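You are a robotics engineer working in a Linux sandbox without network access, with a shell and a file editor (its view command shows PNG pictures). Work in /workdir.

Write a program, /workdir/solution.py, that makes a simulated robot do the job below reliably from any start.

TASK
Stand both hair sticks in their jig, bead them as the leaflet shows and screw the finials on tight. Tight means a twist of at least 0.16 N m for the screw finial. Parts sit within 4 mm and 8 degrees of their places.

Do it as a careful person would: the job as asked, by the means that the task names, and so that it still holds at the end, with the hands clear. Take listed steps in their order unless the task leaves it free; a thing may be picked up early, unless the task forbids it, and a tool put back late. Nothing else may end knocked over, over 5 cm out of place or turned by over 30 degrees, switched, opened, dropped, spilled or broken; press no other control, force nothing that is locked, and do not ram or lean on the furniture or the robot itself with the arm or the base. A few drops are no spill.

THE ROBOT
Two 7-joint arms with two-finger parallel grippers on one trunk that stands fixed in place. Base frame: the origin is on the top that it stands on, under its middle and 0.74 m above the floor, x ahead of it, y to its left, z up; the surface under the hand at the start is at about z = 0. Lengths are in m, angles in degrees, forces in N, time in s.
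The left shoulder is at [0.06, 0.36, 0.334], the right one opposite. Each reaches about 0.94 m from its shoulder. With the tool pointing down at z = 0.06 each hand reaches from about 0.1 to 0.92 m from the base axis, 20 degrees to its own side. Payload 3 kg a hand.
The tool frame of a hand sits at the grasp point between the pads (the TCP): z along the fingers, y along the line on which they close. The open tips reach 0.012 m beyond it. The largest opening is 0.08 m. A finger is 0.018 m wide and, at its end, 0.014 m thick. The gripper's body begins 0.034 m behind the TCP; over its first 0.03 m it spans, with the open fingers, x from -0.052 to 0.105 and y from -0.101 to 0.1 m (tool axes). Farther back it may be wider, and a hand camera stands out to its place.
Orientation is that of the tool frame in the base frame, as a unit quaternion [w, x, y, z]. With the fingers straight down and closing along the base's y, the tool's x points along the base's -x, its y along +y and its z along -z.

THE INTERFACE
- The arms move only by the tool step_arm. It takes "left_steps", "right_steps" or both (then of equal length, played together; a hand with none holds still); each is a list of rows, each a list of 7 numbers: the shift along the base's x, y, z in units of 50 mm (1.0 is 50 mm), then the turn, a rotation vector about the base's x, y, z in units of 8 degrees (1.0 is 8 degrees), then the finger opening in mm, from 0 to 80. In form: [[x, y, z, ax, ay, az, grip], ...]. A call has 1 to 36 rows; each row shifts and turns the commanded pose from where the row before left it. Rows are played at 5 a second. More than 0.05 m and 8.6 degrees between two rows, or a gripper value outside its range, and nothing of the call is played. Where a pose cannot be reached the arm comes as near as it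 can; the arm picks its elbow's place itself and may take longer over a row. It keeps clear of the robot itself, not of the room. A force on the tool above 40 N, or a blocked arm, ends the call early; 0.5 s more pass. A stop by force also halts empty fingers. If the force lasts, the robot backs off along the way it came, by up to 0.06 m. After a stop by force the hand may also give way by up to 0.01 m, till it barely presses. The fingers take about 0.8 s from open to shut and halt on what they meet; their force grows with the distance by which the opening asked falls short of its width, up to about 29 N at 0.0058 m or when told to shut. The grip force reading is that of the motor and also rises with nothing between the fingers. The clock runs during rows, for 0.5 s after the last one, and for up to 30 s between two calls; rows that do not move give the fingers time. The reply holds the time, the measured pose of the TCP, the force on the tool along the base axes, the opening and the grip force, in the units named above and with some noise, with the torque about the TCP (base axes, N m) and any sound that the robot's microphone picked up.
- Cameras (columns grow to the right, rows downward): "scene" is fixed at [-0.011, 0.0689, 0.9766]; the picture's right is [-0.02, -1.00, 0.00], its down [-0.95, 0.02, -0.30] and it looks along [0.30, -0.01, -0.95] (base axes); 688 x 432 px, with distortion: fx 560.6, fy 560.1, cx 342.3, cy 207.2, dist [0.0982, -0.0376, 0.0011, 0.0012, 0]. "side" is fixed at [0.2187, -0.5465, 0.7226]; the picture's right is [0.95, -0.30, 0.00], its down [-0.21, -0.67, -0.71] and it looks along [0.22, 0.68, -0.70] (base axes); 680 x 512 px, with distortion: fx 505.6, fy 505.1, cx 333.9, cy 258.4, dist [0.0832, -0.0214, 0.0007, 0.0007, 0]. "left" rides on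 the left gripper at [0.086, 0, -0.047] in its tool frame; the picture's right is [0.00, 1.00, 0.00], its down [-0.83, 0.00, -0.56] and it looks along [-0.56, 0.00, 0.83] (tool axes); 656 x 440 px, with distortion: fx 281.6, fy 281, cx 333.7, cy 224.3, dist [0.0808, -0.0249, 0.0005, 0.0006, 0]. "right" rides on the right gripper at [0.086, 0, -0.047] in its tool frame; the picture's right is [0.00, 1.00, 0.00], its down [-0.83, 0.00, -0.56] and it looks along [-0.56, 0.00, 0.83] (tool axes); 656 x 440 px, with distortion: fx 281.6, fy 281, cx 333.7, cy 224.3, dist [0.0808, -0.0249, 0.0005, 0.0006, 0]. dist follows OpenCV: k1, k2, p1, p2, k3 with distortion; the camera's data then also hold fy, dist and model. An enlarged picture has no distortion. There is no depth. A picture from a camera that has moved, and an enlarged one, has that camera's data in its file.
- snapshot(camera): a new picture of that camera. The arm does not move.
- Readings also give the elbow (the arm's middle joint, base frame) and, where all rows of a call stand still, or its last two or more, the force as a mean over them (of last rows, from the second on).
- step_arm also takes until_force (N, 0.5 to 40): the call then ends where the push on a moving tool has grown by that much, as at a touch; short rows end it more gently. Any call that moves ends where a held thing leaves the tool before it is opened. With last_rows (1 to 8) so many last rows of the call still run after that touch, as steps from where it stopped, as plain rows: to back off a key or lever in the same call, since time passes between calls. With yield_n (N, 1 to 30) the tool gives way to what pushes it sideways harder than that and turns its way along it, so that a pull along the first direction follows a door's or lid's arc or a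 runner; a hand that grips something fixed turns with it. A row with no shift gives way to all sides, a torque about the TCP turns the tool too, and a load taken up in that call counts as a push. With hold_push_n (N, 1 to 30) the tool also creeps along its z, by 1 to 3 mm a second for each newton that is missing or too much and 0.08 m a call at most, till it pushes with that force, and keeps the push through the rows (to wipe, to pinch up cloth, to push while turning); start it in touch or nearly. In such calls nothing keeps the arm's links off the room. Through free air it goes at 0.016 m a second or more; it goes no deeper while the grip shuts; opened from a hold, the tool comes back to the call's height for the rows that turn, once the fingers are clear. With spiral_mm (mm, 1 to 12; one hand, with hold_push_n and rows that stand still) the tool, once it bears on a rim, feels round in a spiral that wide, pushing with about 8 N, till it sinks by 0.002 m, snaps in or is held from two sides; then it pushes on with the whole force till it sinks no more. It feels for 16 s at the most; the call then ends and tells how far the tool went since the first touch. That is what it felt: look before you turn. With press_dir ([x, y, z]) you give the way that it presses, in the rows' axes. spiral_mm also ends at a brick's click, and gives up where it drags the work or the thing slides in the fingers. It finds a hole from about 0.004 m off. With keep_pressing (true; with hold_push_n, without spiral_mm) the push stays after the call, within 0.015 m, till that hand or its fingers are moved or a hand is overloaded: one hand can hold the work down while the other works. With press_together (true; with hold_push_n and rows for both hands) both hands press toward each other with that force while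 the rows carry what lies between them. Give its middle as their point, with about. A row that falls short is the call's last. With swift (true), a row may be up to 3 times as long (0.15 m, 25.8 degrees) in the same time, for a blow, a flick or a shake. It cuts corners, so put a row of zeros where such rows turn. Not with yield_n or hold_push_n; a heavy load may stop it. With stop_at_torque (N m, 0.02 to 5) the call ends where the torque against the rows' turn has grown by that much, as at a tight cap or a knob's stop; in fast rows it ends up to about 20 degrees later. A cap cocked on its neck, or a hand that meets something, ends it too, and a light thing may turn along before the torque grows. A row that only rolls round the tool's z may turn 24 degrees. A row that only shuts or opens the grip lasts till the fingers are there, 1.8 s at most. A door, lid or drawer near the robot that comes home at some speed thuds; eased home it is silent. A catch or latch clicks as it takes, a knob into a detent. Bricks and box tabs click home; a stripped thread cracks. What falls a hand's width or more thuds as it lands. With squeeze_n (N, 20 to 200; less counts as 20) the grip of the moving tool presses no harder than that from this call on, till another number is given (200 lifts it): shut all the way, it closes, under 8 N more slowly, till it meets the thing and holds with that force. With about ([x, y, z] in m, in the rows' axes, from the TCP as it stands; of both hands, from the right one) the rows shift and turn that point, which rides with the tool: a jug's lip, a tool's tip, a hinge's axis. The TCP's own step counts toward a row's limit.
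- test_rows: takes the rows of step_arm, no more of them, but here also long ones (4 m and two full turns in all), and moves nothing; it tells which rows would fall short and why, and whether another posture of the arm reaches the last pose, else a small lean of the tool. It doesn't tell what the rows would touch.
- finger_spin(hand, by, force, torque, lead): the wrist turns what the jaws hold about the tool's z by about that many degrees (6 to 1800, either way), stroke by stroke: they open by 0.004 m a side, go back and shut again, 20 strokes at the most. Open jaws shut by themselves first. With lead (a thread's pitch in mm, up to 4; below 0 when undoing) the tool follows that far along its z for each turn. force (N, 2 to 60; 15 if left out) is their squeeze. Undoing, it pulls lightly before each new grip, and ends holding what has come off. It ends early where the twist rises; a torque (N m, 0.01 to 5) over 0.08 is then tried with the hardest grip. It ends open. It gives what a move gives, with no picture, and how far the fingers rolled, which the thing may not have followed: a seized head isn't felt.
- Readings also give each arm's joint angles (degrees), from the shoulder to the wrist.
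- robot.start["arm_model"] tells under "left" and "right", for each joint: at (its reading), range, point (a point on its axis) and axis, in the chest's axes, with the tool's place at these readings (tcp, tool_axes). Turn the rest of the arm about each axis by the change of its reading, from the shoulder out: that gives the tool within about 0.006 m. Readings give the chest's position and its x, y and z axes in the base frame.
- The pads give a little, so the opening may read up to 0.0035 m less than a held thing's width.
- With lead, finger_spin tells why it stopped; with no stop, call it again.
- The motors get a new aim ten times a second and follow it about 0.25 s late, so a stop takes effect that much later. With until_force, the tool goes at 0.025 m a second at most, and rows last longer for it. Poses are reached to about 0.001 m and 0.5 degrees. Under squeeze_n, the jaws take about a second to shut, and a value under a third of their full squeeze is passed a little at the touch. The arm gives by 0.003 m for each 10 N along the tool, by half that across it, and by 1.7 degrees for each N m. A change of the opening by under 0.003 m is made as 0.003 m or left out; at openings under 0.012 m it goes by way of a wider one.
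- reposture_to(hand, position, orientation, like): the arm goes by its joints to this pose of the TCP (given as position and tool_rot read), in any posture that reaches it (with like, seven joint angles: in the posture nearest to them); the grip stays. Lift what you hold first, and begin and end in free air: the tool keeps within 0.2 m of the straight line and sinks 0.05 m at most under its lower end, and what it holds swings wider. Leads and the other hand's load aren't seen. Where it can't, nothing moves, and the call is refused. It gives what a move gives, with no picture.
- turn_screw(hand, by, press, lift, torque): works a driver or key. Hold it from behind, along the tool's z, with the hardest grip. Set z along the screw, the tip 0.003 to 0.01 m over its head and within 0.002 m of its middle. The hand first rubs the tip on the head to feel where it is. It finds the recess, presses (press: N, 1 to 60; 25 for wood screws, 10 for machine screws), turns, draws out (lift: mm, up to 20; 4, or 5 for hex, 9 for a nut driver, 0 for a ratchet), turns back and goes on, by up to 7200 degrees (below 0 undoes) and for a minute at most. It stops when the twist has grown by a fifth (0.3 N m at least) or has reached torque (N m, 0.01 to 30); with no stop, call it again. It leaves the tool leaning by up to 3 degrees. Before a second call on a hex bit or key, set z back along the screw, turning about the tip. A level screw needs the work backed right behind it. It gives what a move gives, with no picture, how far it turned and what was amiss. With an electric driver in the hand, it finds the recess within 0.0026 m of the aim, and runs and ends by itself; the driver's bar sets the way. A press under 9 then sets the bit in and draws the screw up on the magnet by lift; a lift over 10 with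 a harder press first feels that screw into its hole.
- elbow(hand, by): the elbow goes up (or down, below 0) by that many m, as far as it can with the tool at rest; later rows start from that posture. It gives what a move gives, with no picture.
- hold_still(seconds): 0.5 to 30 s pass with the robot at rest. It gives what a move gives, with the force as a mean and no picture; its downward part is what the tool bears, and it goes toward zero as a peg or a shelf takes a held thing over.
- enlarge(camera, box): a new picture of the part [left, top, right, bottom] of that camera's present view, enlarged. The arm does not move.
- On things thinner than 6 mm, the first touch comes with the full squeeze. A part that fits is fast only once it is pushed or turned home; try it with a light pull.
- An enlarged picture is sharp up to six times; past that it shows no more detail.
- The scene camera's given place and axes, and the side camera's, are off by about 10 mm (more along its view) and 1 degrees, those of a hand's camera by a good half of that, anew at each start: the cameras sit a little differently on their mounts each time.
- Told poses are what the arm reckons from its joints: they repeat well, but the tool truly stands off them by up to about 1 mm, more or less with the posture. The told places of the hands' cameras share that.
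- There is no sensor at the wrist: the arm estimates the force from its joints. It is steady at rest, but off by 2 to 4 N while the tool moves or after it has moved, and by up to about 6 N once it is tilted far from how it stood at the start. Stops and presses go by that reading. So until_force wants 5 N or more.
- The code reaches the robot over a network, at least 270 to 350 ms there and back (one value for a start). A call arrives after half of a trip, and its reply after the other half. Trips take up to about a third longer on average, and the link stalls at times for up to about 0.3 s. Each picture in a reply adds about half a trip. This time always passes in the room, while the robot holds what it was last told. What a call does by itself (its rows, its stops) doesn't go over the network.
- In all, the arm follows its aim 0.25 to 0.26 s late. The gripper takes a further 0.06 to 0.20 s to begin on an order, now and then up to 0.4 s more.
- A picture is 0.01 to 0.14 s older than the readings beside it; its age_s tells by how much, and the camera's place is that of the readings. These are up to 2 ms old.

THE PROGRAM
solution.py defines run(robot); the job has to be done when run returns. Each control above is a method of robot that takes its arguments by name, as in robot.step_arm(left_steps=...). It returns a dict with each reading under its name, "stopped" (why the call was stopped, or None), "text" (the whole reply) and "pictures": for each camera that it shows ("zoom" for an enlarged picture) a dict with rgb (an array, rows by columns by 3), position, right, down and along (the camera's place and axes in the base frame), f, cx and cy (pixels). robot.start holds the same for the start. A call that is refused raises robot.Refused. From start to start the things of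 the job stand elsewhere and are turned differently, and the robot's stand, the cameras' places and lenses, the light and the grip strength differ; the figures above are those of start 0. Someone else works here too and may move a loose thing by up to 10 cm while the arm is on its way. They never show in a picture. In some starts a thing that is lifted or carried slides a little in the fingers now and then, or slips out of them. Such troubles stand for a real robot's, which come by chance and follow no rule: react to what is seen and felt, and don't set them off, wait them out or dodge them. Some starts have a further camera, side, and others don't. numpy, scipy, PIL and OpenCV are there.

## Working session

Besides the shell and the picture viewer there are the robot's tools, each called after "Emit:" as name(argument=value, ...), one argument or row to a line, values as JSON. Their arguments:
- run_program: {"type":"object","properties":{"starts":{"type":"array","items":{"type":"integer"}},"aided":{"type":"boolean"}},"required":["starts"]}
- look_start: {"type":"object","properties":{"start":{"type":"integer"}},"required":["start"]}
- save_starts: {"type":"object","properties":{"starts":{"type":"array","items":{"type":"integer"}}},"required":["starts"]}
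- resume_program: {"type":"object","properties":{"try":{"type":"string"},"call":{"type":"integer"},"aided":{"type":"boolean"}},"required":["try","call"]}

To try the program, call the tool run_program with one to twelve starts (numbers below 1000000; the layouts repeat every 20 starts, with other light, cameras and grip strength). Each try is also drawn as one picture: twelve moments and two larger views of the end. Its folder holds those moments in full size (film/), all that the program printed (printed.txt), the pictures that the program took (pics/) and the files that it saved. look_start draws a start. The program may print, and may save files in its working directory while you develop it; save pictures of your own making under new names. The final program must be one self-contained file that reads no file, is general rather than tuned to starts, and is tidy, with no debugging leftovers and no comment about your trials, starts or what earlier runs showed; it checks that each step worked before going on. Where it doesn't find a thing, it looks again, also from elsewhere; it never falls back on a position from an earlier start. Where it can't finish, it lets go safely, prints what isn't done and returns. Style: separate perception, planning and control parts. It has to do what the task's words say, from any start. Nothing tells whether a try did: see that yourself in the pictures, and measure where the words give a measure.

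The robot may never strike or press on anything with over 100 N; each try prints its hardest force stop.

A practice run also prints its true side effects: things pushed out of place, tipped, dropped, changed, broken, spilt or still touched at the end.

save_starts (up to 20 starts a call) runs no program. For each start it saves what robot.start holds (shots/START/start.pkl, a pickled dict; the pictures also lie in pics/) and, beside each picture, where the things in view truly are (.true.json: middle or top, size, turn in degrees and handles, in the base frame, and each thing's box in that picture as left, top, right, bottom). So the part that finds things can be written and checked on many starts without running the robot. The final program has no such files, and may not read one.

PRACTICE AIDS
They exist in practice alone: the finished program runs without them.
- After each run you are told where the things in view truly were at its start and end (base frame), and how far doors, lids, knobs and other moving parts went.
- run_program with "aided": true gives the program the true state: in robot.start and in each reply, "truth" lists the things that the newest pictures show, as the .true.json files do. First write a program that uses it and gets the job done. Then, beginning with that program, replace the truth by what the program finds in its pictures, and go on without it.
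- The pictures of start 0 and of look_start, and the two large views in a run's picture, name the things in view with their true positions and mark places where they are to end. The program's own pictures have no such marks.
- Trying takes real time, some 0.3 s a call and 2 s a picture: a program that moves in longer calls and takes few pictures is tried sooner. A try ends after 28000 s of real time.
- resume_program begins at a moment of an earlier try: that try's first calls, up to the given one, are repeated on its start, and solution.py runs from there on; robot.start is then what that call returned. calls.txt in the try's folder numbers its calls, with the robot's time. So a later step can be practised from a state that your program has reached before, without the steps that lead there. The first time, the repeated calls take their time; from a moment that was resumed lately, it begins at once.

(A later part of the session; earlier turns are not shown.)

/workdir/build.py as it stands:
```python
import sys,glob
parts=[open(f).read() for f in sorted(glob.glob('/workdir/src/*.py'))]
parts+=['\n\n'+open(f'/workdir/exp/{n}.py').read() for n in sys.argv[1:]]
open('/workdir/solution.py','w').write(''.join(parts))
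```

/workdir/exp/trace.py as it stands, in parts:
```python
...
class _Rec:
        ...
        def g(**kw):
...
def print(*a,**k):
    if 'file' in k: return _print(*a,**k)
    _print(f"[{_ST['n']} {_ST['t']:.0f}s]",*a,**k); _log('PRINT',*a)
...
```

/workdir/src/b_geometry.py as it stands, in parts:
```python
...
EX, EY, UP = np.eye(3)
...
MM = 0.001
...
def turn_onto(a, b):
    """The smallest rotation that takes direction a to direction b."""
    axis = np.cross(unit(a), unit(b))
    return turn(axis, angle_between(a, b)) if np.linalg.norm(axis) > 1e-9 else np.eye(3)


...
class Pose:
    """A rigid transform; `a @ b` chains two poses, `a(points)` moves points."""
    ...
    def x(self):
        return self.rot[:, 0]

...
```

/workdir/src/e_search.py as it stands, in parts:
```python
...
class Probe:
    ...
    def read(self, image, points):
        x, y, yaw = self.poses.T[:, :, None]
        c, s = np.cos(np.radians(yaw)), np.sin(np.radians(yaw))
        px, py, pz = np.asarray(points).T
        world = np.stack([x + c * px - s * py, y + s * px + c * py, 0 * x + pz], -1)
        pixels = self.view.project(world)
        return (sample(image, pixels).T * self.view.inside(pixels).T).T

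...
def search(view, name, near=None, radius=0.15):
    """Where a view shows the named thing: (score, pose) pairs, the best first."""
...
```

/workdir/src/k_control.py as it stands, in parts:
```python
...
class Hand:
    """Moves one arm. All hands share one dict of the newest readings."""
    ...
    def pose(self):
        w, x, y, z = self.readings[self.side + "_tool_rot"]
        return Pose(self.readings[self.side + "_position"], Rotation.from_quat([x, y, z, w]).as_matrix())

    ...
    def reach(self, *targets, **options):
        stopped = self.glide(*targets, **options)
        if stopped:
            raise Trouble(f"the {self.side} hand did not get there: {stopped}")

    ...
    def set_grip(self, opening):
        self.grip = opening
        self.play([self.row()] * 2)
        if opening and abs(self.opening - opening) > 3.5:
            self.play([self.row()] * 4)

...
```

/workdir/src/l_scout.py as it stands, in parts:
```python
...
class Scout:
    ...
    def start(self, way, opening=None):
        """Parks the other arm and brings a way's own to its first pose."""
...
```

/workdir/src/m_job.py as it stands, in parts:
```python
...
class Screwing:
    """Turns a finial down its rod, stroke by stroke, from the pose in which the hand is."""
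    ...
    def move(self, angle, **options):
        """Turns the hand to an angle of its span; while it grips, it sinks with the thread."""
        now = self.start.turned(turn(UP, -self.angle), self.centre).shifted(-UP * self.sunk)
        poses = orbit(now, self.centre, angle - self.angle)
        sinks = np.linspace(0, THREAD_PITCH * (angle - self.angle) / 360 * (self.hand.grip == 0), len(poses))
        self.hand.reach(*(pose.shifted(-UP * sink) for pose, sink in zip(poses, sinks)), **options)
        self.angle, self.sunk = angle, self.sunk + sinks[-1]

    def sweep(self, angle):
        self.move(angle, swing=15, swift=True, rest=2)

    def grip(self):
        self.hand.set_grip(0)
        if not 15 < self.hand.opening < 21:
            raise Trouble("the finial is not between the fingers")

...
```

```bash
cd /workdir; cat tv.py; for s in 56 44 42; do echo == $s; grep -E "=====.*finial|feel|PRINT|to_tighten|find_seated_part gold finial" runs/020_start$s/trace.txt | grep -v " \. " | awk '{ if ($0 ~ /feel/) {printf "%s ", $(NF-1)} else {print ""; print substr($0,1,150)} }' | grep -v '^$' | head -60; done
```

```text
import re,sys,glob
f=sorted(glob.glob(f'/workdir/runs/{sys.argv[1]}*/trace.txt'))[0]; a,b=int(sys.argv[2]),int(sys.argv[3]); mode=sys.argv[4] if len(sys.argv)>4 else ''
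for l in open(f):
    m=re.match(r'\[ *(\d+)',l)
    if not m or not a<=int(m[1])<=b: continue
    if 's' in mode and ' . ' in l and 'stopped' not in l: continue
    l=re.sub(r'(\d\.\d\d\d)\d+',r'\1',l.rstrip()); l=re.sub(r'stops so far: .*? N','',l); l=re.sub(' +',' ',l)
    l=l.replace('the force on the tool changed by as much as was asked','FORCE').replace('; the commanded pose is now the measured one','')
    print(l[:int(sys.argv[5]) if len(sys.argv)>5 else 170])
== 56
[307  485.4] ===== start a finial on the right stick
[328  520.5] find_seated_part gold finial [328] sup 0.91 p (234.8 -11.0 191.4) z [-0.  0.  1.] yaw 1.2 0.2s
[328  520.5] ===== screw the right finial tight
[328  520.5] to_tighten  way left cost 1.02 n 11 p (222.2 -32.5 230.2) z [ 0.  0. -1.] j [ 90. -13. -23. 149.  -8.  44.  43.] 1.5s
[334  533.1] find_seated_part gold finial [332, 334] sup 0.95 p (233.7 -10.1 191.5) z [ 0. -0.  1.] yaw 1.1 0.3s
0.023 0.085 0.045 0.088 0.012 0.035 0.070 0.077 0.027 0.047 0.088 0.045 0.333 0.317 
[465  795.4] find_seated_part gold finial [463, 465] sup 0.95 p (234.0 -8.8 187.6) z [0. 0. 1.] yaw 2.9 0.3s
[465  795.4] ===== start a finial on the left stick
[494  842.5] find_seated_part gold finial [494] sup 0.95 p (234.8 69.6 191.5) z [-0.  0.  1.] yaw 1.4 0.2s
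[494  842.5] ===== screw the left finial tight
[494  842.5] to_tighten  way right cost 1.41 n 11 p (212.7 82.5 230.7) z [ 0.  0. -1.] j [  70.   -5.    1.  141.    0.   44. -169.] 1.6s
[503  861.8] find_seated_part gold finial [501, 503] sup 0.96 p (234.6 69.7 191.6) z [-0. -0.  1.] yaw 1.2 0.3s
-0.130 -0.133 -0.092 -0.148 -0.128 -0.125 -0.098 -0.170 -0.128 -0.082 -0.147 -0.087 0.090 0.108 
[634 1125.4] find_seated_part gold finial [632, 634] sup 0.67 p (235.1 69.9 187.8) z [ 0. -0.  1.] yaw 7.8 0.4s
[637 1135.1] PRINT Both hair sticks are done.
== 44
[295  468.2] ===== start a finial on the right stick
[315  504.2] find_seated_part gold finial [315] sup 0.95 p (284.6 -9.9 191.8) z [-0.  0.  1.] yaw -3.7 0.2s
[315  504.2] ===== screw the right finial tight
[315  504.2] to_tighten  way left cost 0.86 n 11 p (285.6 -34.7 230.7) z [ 0.  0. -1.] j [ 59.  -7.   1. 144.   0.  44.  60.] 1.4s
[321  515.7] find_seated_part gold finial [319, 321] sup 0.94 p (284.7 -9.8 191.9) z [0. 0. 1.] yaw -4.1 0.3s
0.183 0.048 0.167 0.050 0.185 0.080 0.057 0.138 0.083 0.183 0.085 0.157 0.228 0.288 0.295 
[462  801.8] find_seated_part gold finial [460, 462] sup 0.84 p (285.3 -11.2 187.8) z [ 0. -0.  1.] yaw 10.3 0.3s
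[462  801.8] ===== start a finial on the left stick
[485  841.0] find_seated_part gold finial [485] sup 0.97 p (285.1 69.3 191.8) z [-0. -0.  1.] yaw 2.6 0.2s
[485  841.0] ===== screw the left finial tight
[485  841.0] to_tighten  way right cost 1.34 n 11 p (272.5 90.9 231.7) z [ 0.  0. -1.] j [  62.   -0.    3.  135.    0.   45. -145.] 1.6s
[494  858.6] find_seated_part gold finial [492, 494] sup 0.74 p (285.2 70.4 191.8) z [ 0. -0.  1.] yaw 2.2 0.3s
0.022 0.093 0.043 -0.027 0.045 -0.010 0.005 0.013 0.013 -0.017 0.070 0.033 0.168 0.120 0.177 0.213 0.177 0.168 0.167 
[669 1225.4] PRINT Trouble at 'screw the left finial tight': the right hand did not get there: it fell short
[672 1233.7] to_tighten  way right cost 0.95 n 11 p (263.4 81.7 231.7) z [ 0.  0. -1.] j [  63.   -2.    2.  138.    0.   45. -175.] 1.7s
[678 1244.8] find_seated_part gold finial [676, 678] sup 0.92 p (285.5 70.0 187.7) z [-0. -0.  1.] yaw -0.8 0.4s
0.148 0.032 0.167 0.083 0.140 0.003 0.080 0.008 0.133 0.127 0.060 0.135 0.142 0.158 0.235 0.122 0.152 
[835 1574.3] PRINT Trouble at 'screw the left finial tight': the right hand did not get there: it fell short
[839 1581.8] to_tighten  way right cost 1.00 n 11 p (263.4 81.7 231.7) z [ 0.  0. -1.] j [  38.   -3.   27.  138.    2.   45. -176.] 1.4s
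[845 1592.8] find_seated_part gold finial [843, 845] sup 0.70 p (285.5 70.3 187.6) z [ 0. -0.  1.] yaw 3.8 0.3s
0.203 0.085 0.212 0.070 0.260 0.102 0.220 0.058 0.112 0.195 0.240 0.100 0.122 0.228 0.197 
[984 1877.5] PRINT Trouble at 'screw the left finial tight': the right hand did not get there: it fell short
[988 1885.1] to_tighten  way right cost 1.03 n 11 p (272.5 90.9 231.7) z [ 0.  0. -1.] j [  88.   -1.  -24.  135.   -0.   45. -145.] 1.5s
[994 1895.3] find_seated_part gold finial [992, 994] sup 0.81 p (285.1 69.7 187.8) z [ 0. -0.  1.] yaw -7.5 0.4s
0.078 0.122 0.122 0.058 0.123 0.032 0.127 0.043 0.142 0.113 0.100 0.172 0.235 0.200 0.238 0.187 0.170 
[1151 2220.4] PRINT Trouble at 'screw the left finial tight': the right hand did not get there: it fell short
[1155 2228.6] to_tighten  way right cost 0.99 n 11 p (272.5 90.9 231.7) z [ 0.  0. -1.] j [  37.   -1.   28.  135.    0.   45. -146.] 1.4s
[1161 2239.6] find_seated_part gold finial [1159, 1161] sup 0.95 p (285.7 69.8 187.7) z [ 0. -0.  1.] yaw 12.2 0.3s
0.158 0.075 0.208 -0.015 0.192 0.023 0.212 0.043 0.257 
[1242 2391.0] find_seated_part gold finial [1240, 1242] sup 0.90 p (284.5 70.1 187.4) z [ 0. -0.  1.] yaw 8.0 0.3s
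[1245 2400.2] PRINT Both hair sticks are done.
== 42
[230  358.8] PRINT Trouble at 'thread a white barrel bead on the left stick': the white barrel bead does not sit on the stick
[304  476.7] ===== start a finial on the right stick
[325  512.5] find_seated_part gold finial [325] sup 0.96 p (285.2 -60.7 191.5) z [-0.  0.  1.] yaw 2.6 0.2s
[325  512.5] ===== screw the right finial tight
[325  512.5] to_tighten  way left cost 0.85 n 11 p (285.4 -85.3 231.0) z [ 0.  0. -1.] j [ 58.  -0.   6. 135.   0.  45.  63.] 1.4s
[332  526.5] find_seated_part gold finial [330, 332] sup 0.96 p (285.0 -60.1 191.5) z [0. 0. 1.] yaw 3.1 0.3s
-0.072 0.037 -0.018 -0.015 -0.093 -0.092 -0.047 -0.050 -0.062 -0.050 -0.052 -0.147 0.030 0.108 0.003 -0.065 0.090 
[490  858.3] PRINT Trouble at 'screw the right finial tight': the left hand did not get there: it fell short
[494  868.0] to_tighten  way left cost 0.97 n 11 p (297.9 -81.9 231.0) z [ 0.  0. -1.] j [ 58.   0.   4. 135.  -0.  45.  92.] 1.4s
[500  877.0] find_seated_part gold finial [498, 500] sup 0.97 p (284.9 -60.0 188.2) z [0. 0. 1.] yaw -15.4 0.3s
0.050 -0.185 -0.020 -0.107 0.037 -0.140 0.063 -0.118 0.120 
[581 1025.1] find_seated_part gold finial [579, 581] sup 0.95 p (285.1 -60.1 187.7) z [ 0. -0.  1.] yaw -7.6 0.4s
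[581 1025.1] ===== start a finial on the left stick
[606 1067.5] find_seated_part gold finial [606] sup 0.94 p (285.3 17.3 191.8) z [-0. -0.  1.] yaw -2.0 0.2s
[606 1067.5] ===== screw the left finial tight
[606 1067.5] to_tighten  way left cost 1.02 n 11 p (288.8 -9.3 229.9) z [ 0.  0. -1.] j [ 62. -11.  -4. 147.  -1.  43.  59.] 1.6s
[613 1081.7] find_seated_part gold finial [611, 613] sup 0.83 p (284.6 17.8 192.0) z [ 0. -0.  1.] yaw -3.5 0.4s
-0.065 -0.178 -0.113 -0.133 -0.127 -0.193 -0.175 -0.163 -0.183 -0.198 -0.213 -0.122 -0.037 -0.027 -0.022 -0.022 
[760 1390.0] PRINT Trouble at 'screw the left finial tight': the left hand did not get there: it fell short
[765 1400.6] to_tighten  way right cost 1.07 n 11 p (276.3 37.4 229.9) z [ 0.  0. -1.] j [  62.   -8.   -0.  144.   -0.   44. -149.] 1.6s
[772 1412.8] find_seated_part gold finial [770, 772] sup 0.30 p (283.6 18.8 185.5) z [-0. -0.  1.] yaw 13.2 0.3s
[772 1412.8] PRINT Trouble at 'screw the left finial tight': cannot make out the finial on its stick
[775 1422.0] to_tighten  way right cost 1.09 n 11 p (267.1 28.2 229.9) z [ 0.  0. -1.] j [  61.  -10.    1.  146.    0.   43. -178.] 1.6s
[781 1433.0] find_seated_part gold finial [779, 781] sup 0.97 p (285.1 20.1 187.8) z [-0.  0.  1.] yaw -3.3 0.4s
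-0.023 -0.225 -0.053 -0.133 -0.102 -0.172 -0.035 -0.117 -0.127 -0.080 -0.032 -0.055 -0.073 -0.088 -0.113 -0.105 
[932 1744.9] PRINT Trouble at 'screw the left finial tight': the right hand did not get there: it fell short
[936 1752.4] to_tighten  way right cost 1.12 n 11 p (276.3 37.4 229.9) z [ 0.  0. -1.] j [  36.   -8.   26.  144.    5.   44. -152.] 1.3s
[942 1762.4] find_seated_part gold finial [940, 942] sup 0.76 p (284.9 19.5 187.7) z [-0.  0.  1.] yaw 2.2 0.3s
-0.130 -0.128 -0.085 -0.232 -0.067 -0.208 -0.093 -0.222 -0.157 -0.070 -0.127 -0.067 -0.095 -0.035 -0.088 -0.148 
[1090 2070.0] PRINT Trouble at 'screw the left finial tight': the right hand did not get there: it fell short
[1094 2077.5] to_tighten  way left cost 1.14 n 11 p (301.3 -5.9 229.9) z [ 0.  0. -1.] j [ 56. -10.   1. 147.   0.  43.  86.] 1.6s
[1100 2086.5] find_seated_part gold finial [1098, 1100] sup 0.91 p (284.7 19.4 187.9) z [ 0. -0.  1.] yaw -8.6 0.4s
-0.007 -0.080 0.048 -0.138 -0.020 -0.025 -0.020 -0.177 0.060 0.043 -0.003 0.062 -0.030 0.083 0.060 0.085 0.015 0.050 
[1267 2422.7] PRINT Trouble at 'screw the left finial tight': the left hand did not get there: it fell short
[1271 2431.8] to_tighten  way left cost 1.17 n 11 p (288.8 -9.3 229.9) z [ 0.  0. -1.] j [ 37. -11.  21. 147.   6.  43.  54.] 1.5s
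[1277 2440.0] find_seated_part gold finial [1275, 1277] sup 0.34 p (285.7 20.0 186.9) z [-0.  0.  1.] yaw 4.7 0.4s
[1277 2440.0] PRINT Trouble at 'screw the left finial tight': cannot make out the finial on its stick
[1280 2446.7] to_tighten  way right cost 1.17 n 11 p (267.1 28.2 229.9) z [ 0.  0. -1.] j [  36.  -11.   26.  146.    7.   44. -183.] 1.6s
[1286 2457.8] find_seated_part gold finial [1284, 1286] sup 0.94 p (284.5 20.2 187.8) z [-0.  0.  1.] yaw 11.9 0.4s
-0.087 -0.175 0.003 -0.142 -0.043 -0.105 -0.032 -0.152 0.028 -0.133 -0.093 -0.047 -0.067 -0.023 0.000 -0.028 
[1436 2765.0] PRINT Trouble at 'screw the left finial tight': the right hand did not get there: it fell short
[1440 2772.5] PRINT Not done: screw the left finial tight
```

```bash
cd /workdir; python3 tv.py 020_start44 321 350 x 200; echo ...; python3 tv.py 020_start44 650 669 x 250
```

```text
[321 515.7] find_seated_part gold finial [319, 321] sup 0.94 p (284.7 -9.8 191.9) z [0. 0. 1.] yaw -4.1 0.3s
[322 519.8] . l step tighten_finial/descend (284.8 -9.8 202.7) g29.9 F [-0.2, 0.5, -0.4] Mz 0.2 gf 0.1
[323 521.2] . l step grip/set_grip (284.8 -9.9 202.8) g17.7 F [-0.2, 0.3, -0.3] Mz 0.2 gf 26.9
[324 525.4] . l step sweep/move (285.0 -9.8 202.4) g17.7 F [0.8, -0.2, 0.1] Mz 0.05 gf 27.0
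[325 527.1] . l step feel/move (284.8 -9.8 202.4) g17.7 F [-1.1, -0.9, -0.1] Mz 0.13 gf 27.0
[326 528.7] . l step feel/move (284.6 -9.9 202.4) g17.7 F [-1.2, -1.0, -1.5] Mz 0.18 gf 27.1
[327 530.4] . l step feel/move (285.0 -10.0 202.3) g17.7 F [-0.9, -2.7, 0.3] Mz 0.18 gf 27.2
[328 532.1] . l step feel/move (285.0 -9.9 202.3) g17.7 F [0.0, -0.5, -0.9] Mz 0.21 gf 26.5
[329 533.8] . l step feel/move (284.9 -9.9 202.3) g17.7 F [-0.4, -0.7, -1.5] Mz 0.19 gf 27.0
[330 535.4] . l step feel/move (284.8 -9.9 202.3) g17.7 F [0.0, -0.1, 0.4] Mz 0.21 gf 26.7
[330 535.4] feel 0.183 0.0s
[331 536.8] . l step tighten/set_grip (284.8 -9.9 202.3) g29.9 F [0.3, -0.1, 0.6] Mz 0.19 gf 0.1
[332 538.5] . l step feel/move (284.9 -9.8 202.2) g29.9 F [-0.8, -1.8, -1.2] Mz 0.1 gf 0.0
[333 540.1] . l step feel/move (285.9 -10.2 202.2) g29.9 F [-0.2, -0.5, -0.8] Mz 0.12 gf 0.1
[334 541.8] . l step feel/move (285.5 -9.4 202.3) g29.9 F [-1.0, 0.1, -1.7] Mz 0.03 gf 0.1
[335 543.4] . l step feel/move (284.8 -9.2 203.0) g29.9 F [-0.4, 0.0, -0.2] Mz 0.01 gf 0.1
[336 545.0] . l step feel/move (285.3 -9.4 202.8) g29.9 F [0.0, -0.3, -0.3] Mz 0.0 gf 0.1
[337 546.7] . l step feel/move (285.3 -9.4 202.8) g29.9 F [0.7, -0.7, -0.7] Mz 0.03 gf 0.1
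[337 546.7] feel 0.048 0.0s
[338 550.9] . l step sweep/move (285.3 -9.5 202.9) g29.9 F [0.6, -1.0, 0.0] Mz 0.08 gf 0.0
[339 552.8] . l step grip/set_grip (285.3 -9.5 202.9) g18.0 F [0.7, -0.9, 0.0] Mz 0.09 gf 27.4
[340 557.0] . l step sweep/move (285.0 -10.0 202.5) g18.0 F [-0.9, -1.1, -0.7] Mz 0.15 gf 27.0
[341 558.7] . l step feel/move (284.8 -10.0 202.5) g18.0 F [-0.8, -0.5, 0.0] Mz 0.25 gf 26.8
[342 560.3] . l step feel/move (284.8 -10.0 202.5) g18.0 F [0.9, -0.6, -0.3] Mz 0.23 gf 27.4
[343 561.9] . l step feel/move (285.1 -9.9 202.5) g18.0 F [-0.8, -1.1, -1.7] Mz 0.11 gf 27.0
[344 563.6] . l step feel/move (284.9 -10.0 202.5) g18.0 F [-0.4, -1.1, -1.1] Mz 0.06 gf 26.9
[345 565.2] . l step feel/move (284.7 -10.1 202.5) g18.0 F [-0.4, -0.5, 0.7] Mz 0.15 gf 27.0
[346 566.9] . l step feel/move (285.1 -10.1 202.4) g18.0 F [-0.8, -2.0, 0.3] Mz 0.2 gf 27.4
[346 566.9] feel 0.167 0.0s
[347 568.3] . l step tighten/set_grip (285.1 -10.0 202.4) g29.9 F [0.2, -2.3, -0.2] Mz 0.17 gf 0.0
[348 570.0] . l step feel/move (285.1 -10.0 202.3) g29.9 F [-0.3, -0.8, 0.4] Mz 0.08 gf 0.1
[349 571.7] . l step feel/move (285.2 -10.0 202.4) g29.9 F [-0.5, -1.3, -0.5] Mz 0.08 gf 0.0
[350 573.3] . l step feel/move (284.9 -9.1 202.5) g29.9 F [1.6, -0.2, -1.5] Mz 0.02 gf 0.1
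...
[650 1183.0] . r step grip/set_grip (284.9 70.5 202.4) g18.0 F [1.1, -0.2, -4.2] Mz 0.12 gf 26.9
[651 1187.3] . r step sweep/move (285.4 69.9 202.4) g18.0 F [0.9, -0.3, -1.9] Mz 0.16 gf 26.8
[652 1189.0] . r step feel/move (285.1 69.9 202.4) g18.0 F [0.7, 0.0, -2.3] Mz 0.22 gf 26.5
[653 1190.6] . r step feel/move (285.1 69.9 202.3) g18.0 F [0.0, -0.7, -1.5] Mz 0.17 gf 26.9
[654 1192.3] . r step feel/move (285.1 69.9 202.3) g18.0 F [0.9, -0.7, -2.1] Mz 0.1 gf 27.5
[655 1194.0] . r step feel/move (285.1 70.0 202.4) g17.7 F [1.9, -1.2, -0.6] Mz 0.1 gf 26.8
[656 1195.6] . r step feel/move (285.2 70.0 202.3) g17.7 F [1.4, -0.2, -2.3] Mz 0.11 gf 26.9
[657 1197.2] . r step feel/move (285.2 70.0 202.3) g17.7 F [1.7, -0.3, -1.8] Mz 0.31 gf 27.2
[657 1197.2] feel 0.168 0.0s
[658 1199.0] . r step tighten/set_grip (285.2 70.0 202.3) g29.9 F [1.6, -0.1, -2.1] Mz 0.12 gf 0.1
[659 1203.7] . r step sweep/move (285.2 70.0 201.9) g29.9 F [1.5, 0.1, -2.7] Mz 0.04 gf 0.1
[660 1205.2] . r step grip/set_grip (285.2 69.9 201.9) g18.0 F [1.5, 0.1, -2.5] Mz 0.04 gf 26.4
[661 1209.4] . r step sweep/move (285.2 69.9 202.0) g18.0 F [1.4, 0.1, -1.1] Mz 0.13 gf 27.2
[662 1211.1] . r step feel/move (285.2 69.9 202.0) g18.0 F [1.4, -1.5, -0.4] Mz 0.18 gf 26.6
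[663 1212.7] . r step feel/move (285.2 70.0 202.0) g18.0 F [1.7, -0.7, -2.5] Mz 0.19 gf 26.8
[664 1214.4] . r step feel/move (285.2 70.0 201.9) g18.0 F [1.9, -1.0, -3.1] Mz 0.29 gf 27.5
[665 1216.1] . r step feel/move (285.3 70.0 201.9) g17.7 F [0.7, 0.4, -1.7] Mz 0.14 gf 27.1
[666 1217.7] . r step feel/move (285.3 70.0 201.9) g17.7 F [1.8, 0.2, -2.6] Mz 0.02 gf 27.1
[667 1219.4] . r step feel/move (285.3 70.0 201.9) g17.7 F [1.1, -0.6, -1.5] Mz 0.18 gf 27.2
[667 1219.4] feel 0.167 0.0s
[668 1220.8] . r step tighten/set_grip (285.3 70.0 201.9) g29.6 F [1.3, -0.2, -1.3] Mz 0.02 gf 0.1
[669 1225.4] . r step sweep/move (285.3 70.2 202.3) g29.6 F [1.0, 1.5, -2.3] Mz -0.07 gf 0.1
[669 1225.4] PRINT Trouble at 'screw the left finial tight': the right hand did not get there: it fell short
```

```bash
cd /workdir; ls runs/020_start44; sed -n '657,670p' runs/020_start44/calls.txt | cut -c1-400; python3 - <<'E'
import re,numpy as np
for s in (56,44,42):
    L=open(f'runs/020_start{s}/trace.txt').read().split('\n')
    blocks=[];cur=[]
    for l in L:
        m=re.search(r'feel/move.* g([\d.]+) F.*Mz (\S+) gf (\S+)',l)
        if m: cur.append((float(m[1]),float(m[2]),float(m[3])))
        elif '] feel ' in l: blocks.append(np.array(cur)); cur=[]
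    print(s,'within-block sd',np.mean([b[:,1].std(ddof=1) for b in blocks]).round(3),'gf',np.median([b[0,2] for b in blocks if b[0,0]<25]))
    r=np.concatenate([b[:,1]-b[:,1].mean() for b in blocks]).reshape(-1,6); print(np.round(np.corrcoef(r.T),2)[0])
E
```

```text
calls.txt
data.pkl
film
film.png
pics
printed.txt
solution.py
trace.txt
657 1197.2 s step_arm
658 1199.0 s step_arm
659 1203.7 s step_arm
660 1205.2 s step_arm
661 1209.4 s step_arm
662 1211.1 s step_arm
663 1212.7 s step_arm
664 1214.4 s step_arm
665 1216.1 s step_arm
666 1217.7 s step_arm
667 1219.4 s step_arm
668 1220.8 s step_arm
669 1225.4 s step_arm
670 1228.1 s step_arm
56 within-block sd 0.073 gf 40.9
[ 1.   -0.28 -0.31 -0.03 -0.26 -0.08]
44 within-block sd 0.071 gf 26.9Traceback (most recent call last):
  File "<stdin>", line 10, in <module>
ValueError: cannot reshape array of size 554 into shape (6)
```

```bash
cd /workdir; python3 - <<'E'
import re,numpy as np
for s,a,b in ((56,334,465),(56,503,634),(44,494,669)):
    out=[]
    for l in open(f'runs/020_start{s}/trace.txt'):
        m=re.match(r'\[ *(\d+).* \. \w step (\S+) \((\S+) (\S+) (\S+)\) g(\S+) F \[.*, (\S+)\] Mz',l)
        if m and a<=int(m[1])<=b and 'feel' not in m[2] : out.append(f'{m[2][:2]}{"C" if float(m[6])<25 else "O"} {m[5]}/{m[7]}')
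    print(s,' '.join(out))
E
grep -n "class Screwing" -A48 runs/017_start20/solution.py | head -70
```

```text
56 tiO 202.6/-0.3 grC 202.7/-0.2 swC 202.3/-0.7 tiO 202.2/-0.8 swO 202.4/-1.0 grC 202.4/-0.9 swC 202.3/-1.5 tiO 202.5/-0.8 swO 202.3/-0.9 grC 202.3/-0.8 swC 202.2/-2.2 tiO 202.6/-0.8 swO 202.6/-1.0 grC 202.7/-0.9 swC 202.4/-1.0 tiO 202.3/-0.6 swO 202.2/-0.7 grC 202.2/-0.6 swC 202.4/-1.4 tiO 202.5/-0.2 swO 202.4/-1.2 grC 202.2/-1.2 swC 202.8/-2.0 tiO 202.5/-1.1 swO 202.5/-1.1 grC 202.5/-1.1 swC 202.2/-0.3 tiO 202.1/-0.9 swO 202.4/-1.6 grC 202.4/-1.5 swC 202.4/-1.2 tiO 202.2/-1.3 swO 202.2/-1.4 grC 202.2/-1.4 swC 202.2/-1.3 tiO 202.2/-1.3 swO 202.5/-1.1 grC 202.5/-1.1 swC 202.3/-2.0 tiC 202.5/-1.6 tiO 202.4/-1.7 swO 202.6/-0.4 ruO 232.6/-1.2 foO 234.7/-2.2 foO 235.0/-2.0
56 tiO 202.8/2.2 grC 202.9/2.4 swC 202.6/0.1 tiO 202.3/2.7 swO 202.2/2.0 grC 203.1/3.9 swC 202.8/1.3 tiO 202.8/1.4 swO 202.8/0.9 grC 202.8/0.8 swC 202.5/1.7 tiO 202.3/0.7 swO 202.8/2.3 grC 202.8/2.2 swC 202.3/1.7 tiO 202.2/0.3 swO 202.4/1.2 grC 203.1/2.8 swC 202.9/0.6 tiO 202.8/2.3 swO 202.2/1.0 grC 202.2/1.1 swC 202.6/1.2 tiO 203.1/1.1 swO 202.3/1.2 grC 202.2/1.2 swC 202.5/2.7 tiO 202.5/2.4 swO 202.9/0.7 grC 202.9/0.4 swC 202.5/1.0 tiO 202.4/1.4 swO 202.6/2.6 grC 202.5/2.4 swC 202.4/1.8 tiO 202.1/1.3 swO 202.8/1.7 grC 202.8/1.7 swC 202.8/2.2 tiC 202.8/1.4 tiO 202.7/1.2 swO 202.7/2.0 ruO 232.7/2.6 foO 235.1/0.3 foO 235.4/2.4
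44 tiO 203.0/-0.9 grC 203.0/-1.0 swC 202.6/-1.2 tiO 202.5/-0.9 swO 202.5/-0.8 grC 202.5/-0.7 swC 202.5/-1.3 tiO 202.2/-1.2 swO 202.3/-2.0 grC 202.3/-2.1 swC 202.5/-2.5 tiO 202.3/-2.3 swO 202.1/-1.2 grC 202.0/-1.1 swC 202.0/-0.1 tiO 202.1/-2.1 swO 202.3/-2.7 grC 202.3/-2.6 swC 202.2/-1.0 tiO 202.0/0.0 swO 202.0/-1.4 grC 202.0/-1.3 swC 202.1/-0.9 tiO 202.2/-1.2 swO 202.2/-1.0 grC 202.2/-1.1 swC 202.2/-1.5 tiO 202.1/-0.8 swO 201.9/-1.6 grC 202.7/-0.1 swC 202.4/-0.6 tiO 202.5/-0.5 swO 202.5/-2.2 grC 202.5/-2.2 swC 202.4/-1.0 tiO 202.3/-2.4 swO 202.3/0.1 grC 202.3/0.1 swC 202.0/-1.5 tiO 202.0/-2.1 swO 201.9/-1.4 grC 203.0/-1.9 swC 202.6/-2.4 tiO 202.5/-1.2 swO 201.9/-1.4 grC 202.0/-1.3 swC 201.9/-1.6 tiO 201.8/-1.9 swO 202.2/-1.6 grC 202.3/-1.5 swC 202.3/-2.4 tiO 202.2/-3.5 swO 202.4/-4.3 grC 202.4/-4.2 swC 202.4/-1.9 tiO 202.3/-2.1 swO 201.9/-2.7 grC 201.9/-2.5 swC 202.0/-1.1 tiO 201.9/-1.3 swO 202.3/-2.3
2062:class Screwing:
2063-    """Turns a finial down its rod, stroke by stroke, till the twist tells that it is tight."""
2064-
2065-    PLAY = 21.0
2066-
2067-    def __init__(self, hand, start, centre, span):
2068-        self.hand, self.start, self.centre, self.span = hand, start, centre, span
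2069-        self.angle = self.turned = 0.0
2070-        self.idle, self.twists = [], []
2071-
2072-    def path(self, angle, lead):
2073-        """Poses from the present angle to another, sinking with the thread if `lead`."""
2074-        sunk = self.start.turned(turn(UP, -self.angle), self.centre).shifted(-UP * THREAD_PITCH * self.turned / 360)
2075-        poses = orbit(sunk, self.centre, angle - self.angle)[1:]
2076-        sink = lead * THREAD_PITCH * (angle - self.angle) / 360
2077-        return [pose.shifted(-UP * sink * (k + 1) / len(poses)) for k, pose in enumerate(poses)]
2078-
2079-    def drive(self, angle, **options):
2080-        poses = self.path(angle, True)
2081-        stopped = self.hand.glide(*poses, **options)
2082-        if stopped and "torque" not in stopped:
2083-            raise Trouble(f"the turning was stopped: {stopped}")
2084-        if stopped:
2085-            now = -heading_of(self.hand.pose.rot @ self.start.rot.T @ EX)
2086-            angle = self.angle + wrap(now - (self.angle + angle) / 2) + (angle - self.angle) / 2
2087-        self.turned += angle - self.angle
2088-        self.angle = angle
2089-        return self.hand.twist - (np.median(self.idle) if self.idle else 0.0)
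2090-
2091-    def regrip(self):
2092-        self.hand.set_grip(OPEN - 2)
2093-        self.hand.reach(*self.path(0.0, False), swing=15, swift=True, rest=2)
2094-        self.angle = 0.0
2095-        self.hand.set_grip(0)
2096-        if not 15 < self.hand.opening < 21:
2097-            raise Trouble("the finial is not between the fingers")
2098-        self.idle.append(self.hand.twist)
2099-
2100-    def level(self):
2101-        """The twist that the last small steps took: the mean of their higher half."""
2102-        return float(np.mean(np.sort(self.twists[-8:])[-4:])) if len(self.twists) >= 8 else 0.0
2103-
2104-    def run(self):
2105-        self.hand.reach(self.start)
2106-        self.idle.append(self.hand.twist)
2107-        twist = 0.0
2108-        while not (twist > TIGHT and self.angle >= self.PLAY and self.level() > (0.24 if len(self.twists) < 30 else 0.2)):
2109-            if self.turned > 11 * 360 or len(self.twists) > 60:
2110-                raise Trouble("the finial does not come tight")
```

```bash
cd /workdir; cat > exp/e10.py <<'E'
import pickle
def run(robot):
    st=pickle.load(open('/workdir/shots/4/start.pkl','rb')) if False else None
    class P: arms={'left':None,'right':None}
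    rd=dict(robot.start); r=robot.hold_still(seconds=0.5); rd.update(r)
    h=Hand(robot,'left',rd,P); h.grip=30
    log=open('tq.txt','w')
    def tr():
        t=robot.snapshot(camera='left')['truth']
        return [(x['name'][:6],x['centre'],x['yaw']) for x in t if x['name'] in('hair stick','screw finial') and abs(x['centre'][1]+0.01)<0.01 and x['centre'][2]>0.09]
    c=np.array([0.2851,-0.0103,0.1877]); rot=h.pose.rot; rot=turn_onto(rot[:,2],-UP)@rot
    h.reach(Pose(c+UP*0.045,rot))
    print('start',tr(),h.joints,file=log,flush=True)
    def feel(s,n):
        t=[]
        for _ in range(n): s.move(s.angle+6,swing=4); t.append(h.twist)
        return f'{np.mean(t):.3f}+-{np.std(t)/n**.5:.3f}'
    class W: poses=[0]*11
    globals()['THREAD_PITCH']=0
    for height in (14.6,11,7.5):
        h.reach(Pose(c+UP*height*MM,rot),stride=0.005)
        s=Screwing(h,W,c,c)
        for k in range(2):
            s.sweep(90); a=feel(s,14); s.sweep(0)
            s.grip(); s.sweep(90); b=feel(s,14); g=(h.opening,h.readings['left_grasp_force'],h.readings['left_wrist_force']); t1=tr(); h.set_grip(30); s.sweep(0)
            print(height,'idle',a,'loaded',b,g,t1,file=log,flush=True)
    h.reach(Pose(c+UP*11*MM,rot),stride=0.005)
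    for kw in (dict(by=200,torque=0.2,lead=0.7),dict(by=200,torque=0.4,force=60,lead=0.7)):
        r=robot.finger_spin(hand='left',**kw)
        print(kw,[l for l in r['text'].split('\n') if not l.startswith(('right_','chest'))],tr(),file=log,flush=True)
E
python3 build.py e10
```

```text
(no output)
```

Emit:
resume_program(
  try="020_start44",
  call=462,
  aided=true,
)

```text
start 44: the program crashed; ended at 804 s after 1 calls; force stops 0; side effects: none; picture: runs/021_start44/film.png
truly, at the start (base frame, m): hair stick middle [0.229, 0.286, 0.025], turned -19.0 degrees; spacer bead middle [0.228, -0.148, 0.024], turned -51.0 degrees; round bead middle [0.185, -0.247, 0.028], turned -51.0 degrees; barrel bead middle [0.159, -0.139, 0.028], turned -51.0 degrees; round bead middle [0.265, -0.117, 0.028], turned -51.0 degrees; spacer bead middle [0.222, -0.217, 0.024], turned -51.0 degrees; hair stick middle [0.276, 0.269, 0.025], turned -19.0 degrees; round bead middle [0.122, -0.169, 0.028], turned -51.0 degrees; barrel bead middle [0.259, -0.187, 0.028], turned -51.0 degrees; barrel bead middle [0.191, -0.178, 0.028], turned -51.0 degrees; round bead middle [0.234, -0.079, 0.028], turned -51.0 degrees; screw finial middle [0.153, -0.208, 0.03], turned 129.0 degrees; screw finial middle [0.297, -0.156, 0.03], turned 129.0 degrees; leaflet middle [0.558, -0.069, 0.133], turned -78.0 degrees
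truly, at the end (base frame, m): hair stick middle [0.285, -0.01, 0.102], turned -89.0 degrees; spacer bead middle [0.285, 0.069, 0.183], turned 38.0 degrees; round bead middle [0.286, 0.069, 0.14], turned 156.0 degrees; barrel bead middle [0.285, 0.069, 0.156], turned -22.0 degrees; round bead middle [0.285, -0.01, 0.132], turned -53.0 degrees; spacer bead middle [0.286, 0.07, 0.129], turned -23.0 degrees; hair stick middle [0.285, 0.07, 0.102], turned -90.0 degrees; round bead middle [0.285, 0.069, 0.171], turned -142.0 degrees; barrel bead middle [0.286, -0.011, 0.148], turned -26.0 degrees; barrel bead middle [0.286, -0.011, 0.164], turned -27.0 degrees; round bead middle [0.286, -0.011, 0.179], turned -56.0 degrees; screw finial middle [0.155, -0.204, 0.03], turned 128.0 degrees; screw finial middle [0.285, -0.011, 0.197], turned -170.0 degrees; bead board middle [0.212, -0.16, 0.013], turned -52.0 degrees; leaflet middle [0.558, -0.069, 0.133], turned -78.0 degrees; stick rest middle [0.258, 0.293, 0.011], turned -109.0 degrees
Traceback (most recent call last):
  File "solution.py", line 2446, in run
    h=Hand(robot,'left',rd,P); h.grip=30
  File "solution.py", line 1682, in __init__
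    self.eye = Eye(robot, self)
               ~~~^^^^^^^^^^^^^
  File "solution.py", line 712, in __init__
    self.lens = View(robot.start["pictures"][hand.side])
                     ~~~~~~~~~~~~~~~~~~~~~~~^^^^^^^^^^^
KeyError: 'left'
```

```bash
cd /workdir; cat runs/021*/tq.txt | cut -c1-900
```

```text
cat: 'runs/021*/tq.txt': No such file or directory
```

```bash
cd /workdir; sed -i "s/^    class P: arms=.*/    class P: arms={'left':None,'right':None}\n    globals()['Eye']=lambda *a: None/" exp/e10.py; python3 build.py e10
```

```text
(no output)
```

Emit:
resume_program(
  try="020_start44",
  call=462,
  aided=true,
)

```text
start 44: the program ran to its end; ended at 1223 s after 221 calls; force stops 0; side effects: none; picture: runs/022_start44/film.png
truly, at the start (base frame, m): hair stick middle [0.229, 0.286, 0.025], turned -19.0 degrees; spacer bead middle [0.228, -0.148, 0.024], turned -51.0 degrees; round bead middle [0.185, -0.247, 0.028], turned -51.0 degrees; barrel bead middle [0.159, -0.139, 0.028], turned -51.0 degrees; round bead middle [0.265, -0.117, 0.028], turned -51.0 degrees; spacer bead middle [0.222, -0.217, 0.024], turned -51.0 degrees; hair stick middle [0.276, 0.269, 0.025], turned -19.0 degrees; round bead middle [0.122, -0.169, 0.028], turned -51.0 degrees; barrel bead middle [0.259, -0.187, 0.028], turned -51.0 degrees; barrel bead middle [0.191, -0.178, 0.028], turned -51.0 degrees; round bead middle [0.234, -0.079, 0.028], turned -51.0 degrees; screw finial middle [0.153, -0.208, 0.03], turned 129.0 degrees; screw finial middle [0.297, -0.156, 0.03], turned 129.0 degrees; leaflet middle [0.558, -0.069, 0.133], turned -78.0 degrees
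truly, at the end (base frame, m): hair stick middle [0.286, -0.01, 0.102], turned -92.0 degrees; spacer bead middle [0.285, 0.069, 0.183], turned 38.0 degrees; round bead middle [0.286, 0.069, 0.14], turned 156.0 degrees; barrel bead middle [0.285, 0.069, 0.156], turned -22.0 degrees; round bead middle [0.286, -0.01, 0.132], turned -57.0 degrees; spacer bead middle [0.286, 0.07, 0.129], turned -23.0 degrees; hair stick middle [0.285, 0.07, 0.102], turned -90.0 degrees; round bead middle [0.285, 0.069, 0.171], turned -142.0 degrees; barrel bead middle [0.286, -0.011, 0.148], turned -30.0 degrees; barrel bead middle [0.286, -0.011, 0.164], turned -31.0 degrees; round bead middle [0.286, -0.011, 0.179], turned -61.0 degrees; screw finial middle [0.155, -0.204, 0.03], turned 128.0 degrees; screw finial middle [0.286, -0.01, 0.197], turned 151.0 degrees; bead board middle [0.212, -0.16, 0.013], turned -52.0 degrees; leaflet middle [0.558, -0.069, 0.133], turned -78.0 degrees; stick rest middle [0.258, 0.293, 0.011], turned -109.0 degrees
```

```bash
cd /workdir; cat runs/022*/tq.txt | cut -c1-1100
```

```text
start [('hair s', [0.285, -0.01, 0.102], -89.0), ('screw ', [0.285, -0.011, 0.197], -170.0)] [ 53.5 -11.1   5.3 147.2   1.8  44.   57.2]
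14.6 idle 0.093+-0.022 loaded 0.240+-0.024 (17.7, 27.2, [1.3, -0.3, 0.3]) [('hair s', [0.285, -0.01, 0.102], -107.0), ('screw ', [0.285, -0.01, 0.197], 163.0)]
14.6 idle 0.057+-0.020 loaded 0.224+-0.017 (18.0, 26.9, [0.3, 0.0, -1.2]) [('hair s', [0.285, -0.01, 0.102], -108.0), ('screw ', [0.285, -0.01, 0.197], 156.0)]
11 idle 0.182+-0.016 loaded 0.248+-0.020 (18.0, 27.2, [1.1, -1.0, 0.3]) [('hair s', [0.285, -0.01, 0.102], -108.0), ('screw ', [0.285, -0.01, 0.197], 151.0)]
11 idle 0.148+-0.015 loaded 0.308+-0.022 (18.4, 26.7, [0.1, -1.5, -1.3]) [('hair s', [0.285, -0.01, 0.102], -109.0), ('screw ', [0.285, -0.01, 0.197], 145.0)]
7.5 idle 0.099+-0.017 loaded 0.300+-0.017 (18.0, 27.2, [1.6, 0.2, -0.2]) [('hair s', [0.285, -0.01, 0.102], -109.0), ('screw ', [0.285, -0.01, 0.197], 140.0)]
7.5 idle 0.146+-0.017 loaded 0.259+-0.019 (18.0, 26.9, [1.3, -1.7, -0.5]) [('hair s', [0.285, -0.01, 0.103], -110.0), ('screw ', [0.285, -0.01, 0.198], 135.0)]
{'by': 200, 'torque': 0.2, 'lead': 0.7} ['time: 1203.4', 'left_position: [0.2849, -0.0096, 0.1986]', 'left_tool_rot: [0.0, 0.985, -0.173, -0.003]', 'left_wrist_force: [0.4, -0.9, -0.6]', 'left_mean force: [0.64, -0.82, -0.61]', 'left_moment: [0.09, 0.06, 0.19]', 'left_grip_width: 0.0289', 'left_grasp_force: 0.1', 'left_joint angles: [51.9, -7.0, 6.9, 148.9, 1.6, 38.2, -142.5]', 'left_elbow: [0.0791, 0.32, 0.658]', 'fingers rolled: 200.0', 'strokes: 2'] [('hair s', [0.285, -0.01, 0.102], -97.0), ('screw ', [0.285, -0.01, 0.197], 147.0)]
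{'by': 200, 'torque': 0.4, 'force': 60, 'lead': 0.7} ['time: 1222.8', 'left_position: [0.2842, -0.0101, 0.1979]', 'left_tool_rot: [-0.001, 0.942, -0.336, -0.002]', 'left_wrist_force: [0.1, -0.7, -0.3]', 'left_mean force: [0.25, -0.69, -0.28]', 'left_moment: [0.14, 0.09, 0.13]', 'left_grip_width: 0.0292', 'left_grasp_force: 0.1', 'left_joint angles: [50.4, -6.9, 8.5, 148.9, 1.8, 38.2, -161.9]', 'left_elbow: [0.0781, 0.3189, 0.658]', 'fingers rolled: 200.0', 'strokes: 2'] [('hair s', [0.286, -0.01, 0.102], -92.0), ('screw ', [0.286, -0.01, 0.197], 151.0)]
```

```bash
cd /workdir; python3 - <<'E'
import re,numpy as np,glob
for s in (56,44,42):
    L=open(f'runs/020_start{s}/trace.txt').read().split('\n'); last=None; out=[]
    for l in L:
        m=re.search(r' \. \w step (\S+) .* g([\d.]+) F.*Mz (\S+) gf (\S+)',l)
        if '=====' in l and 'tight' in l or 'PRINT' in l: out.append('\n  |')
        if not m: continue
        if m[1]=='tighten/set_grip' and last and last[0]=='feel/move': out.append(f'{last[1]-float(m[3]):.2f}'); gf=last[2]
        last=(m[1],float(m[3]),float(m[4]))
    print(s,gf,' '.join(out))
for f in sorted(glob.glob('runs/0[12][078]_*/trace.txt')):
    g=[float(x) for x in re.findall(r'g1[4-8]\.\d F .* gf (\S+)',open(f).read())]
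    if g: print(f[5:17],np.median(g),end='; ')
E
```

```text
56 41.0 
  | 0.01 0.02 0.01 0.02 0.01 0.00 0.01 0.03 0.22 
  | 0.03 0.02 0.03 0.03 0.02 0.02 0.02 0.04 0.32 
  |
44 27.0 
  | 0.02 0.03 -0.03 0.02 0.03 0.04 0.01 0.03 0.10 0.12 
  | 0.02 0.01 0.01 0.01 0.01 0.02 0.01 0.03 0.15 0.07 0.17 0.27 0.26 0.19 0.16 
  | 0.09 0.13 0.14 0.13 0.13 0.17 0.12 0.09 0.14 0.22 0.21 0.21 0.16 
  | 0.21 0.12 0.11 0.08 0.05 0.04 0.06 0.05 0.03 0.06 0.00 
  | 0.12 0.11 0.12 0.13 0.14 0.12 0.12 0.16 0.18 0.19 0.20 0.20 0.21 
  | 0.20 0.18 0.17 0.12 
  |
42 28.8 
  | 
  | -0.01 0.02 0.00 0.02 0.00 0.05 0.05 0.11 0.03 0.12 0.18 0.28 0.22 
  | 0.15 0.12 0.17 0.19 
  | 0.02 -0.01 0.01 0.03 0.02 0.00 0.00 0.02 0.11 0.12 0.17 0.14 
  | 
  | 0.09 0.06 0.07 -0.02 0.11 0.06 0.12 0.10 0.10 0.17 0.04 0.11 
  | 0.03 0.08 0.16 0.05 0.07 0.04 0.06 0.07 0.09 0.07 0.07 0.03 
  | 0.05 0.07 0.05 0.05 0.06 0.02 0.05 0.07 0.06 0.04 0.08 0.08 0.05 0.09 
  | 
  | 0.08 0.14 -0.04 0.13 0.22 0.13 0.16 0.12 0.10 0.11 0.11 0.09 
  | 
  |
018_start2/t 38.0; 018_start4/t 26.1; 018_start7/t 44.05; 020_start41/ 39.1; 020_start42/ 29.0; 020_start44/ 27.0; 020_start46/ 25.1; 020_start56/ 41.0; 
```

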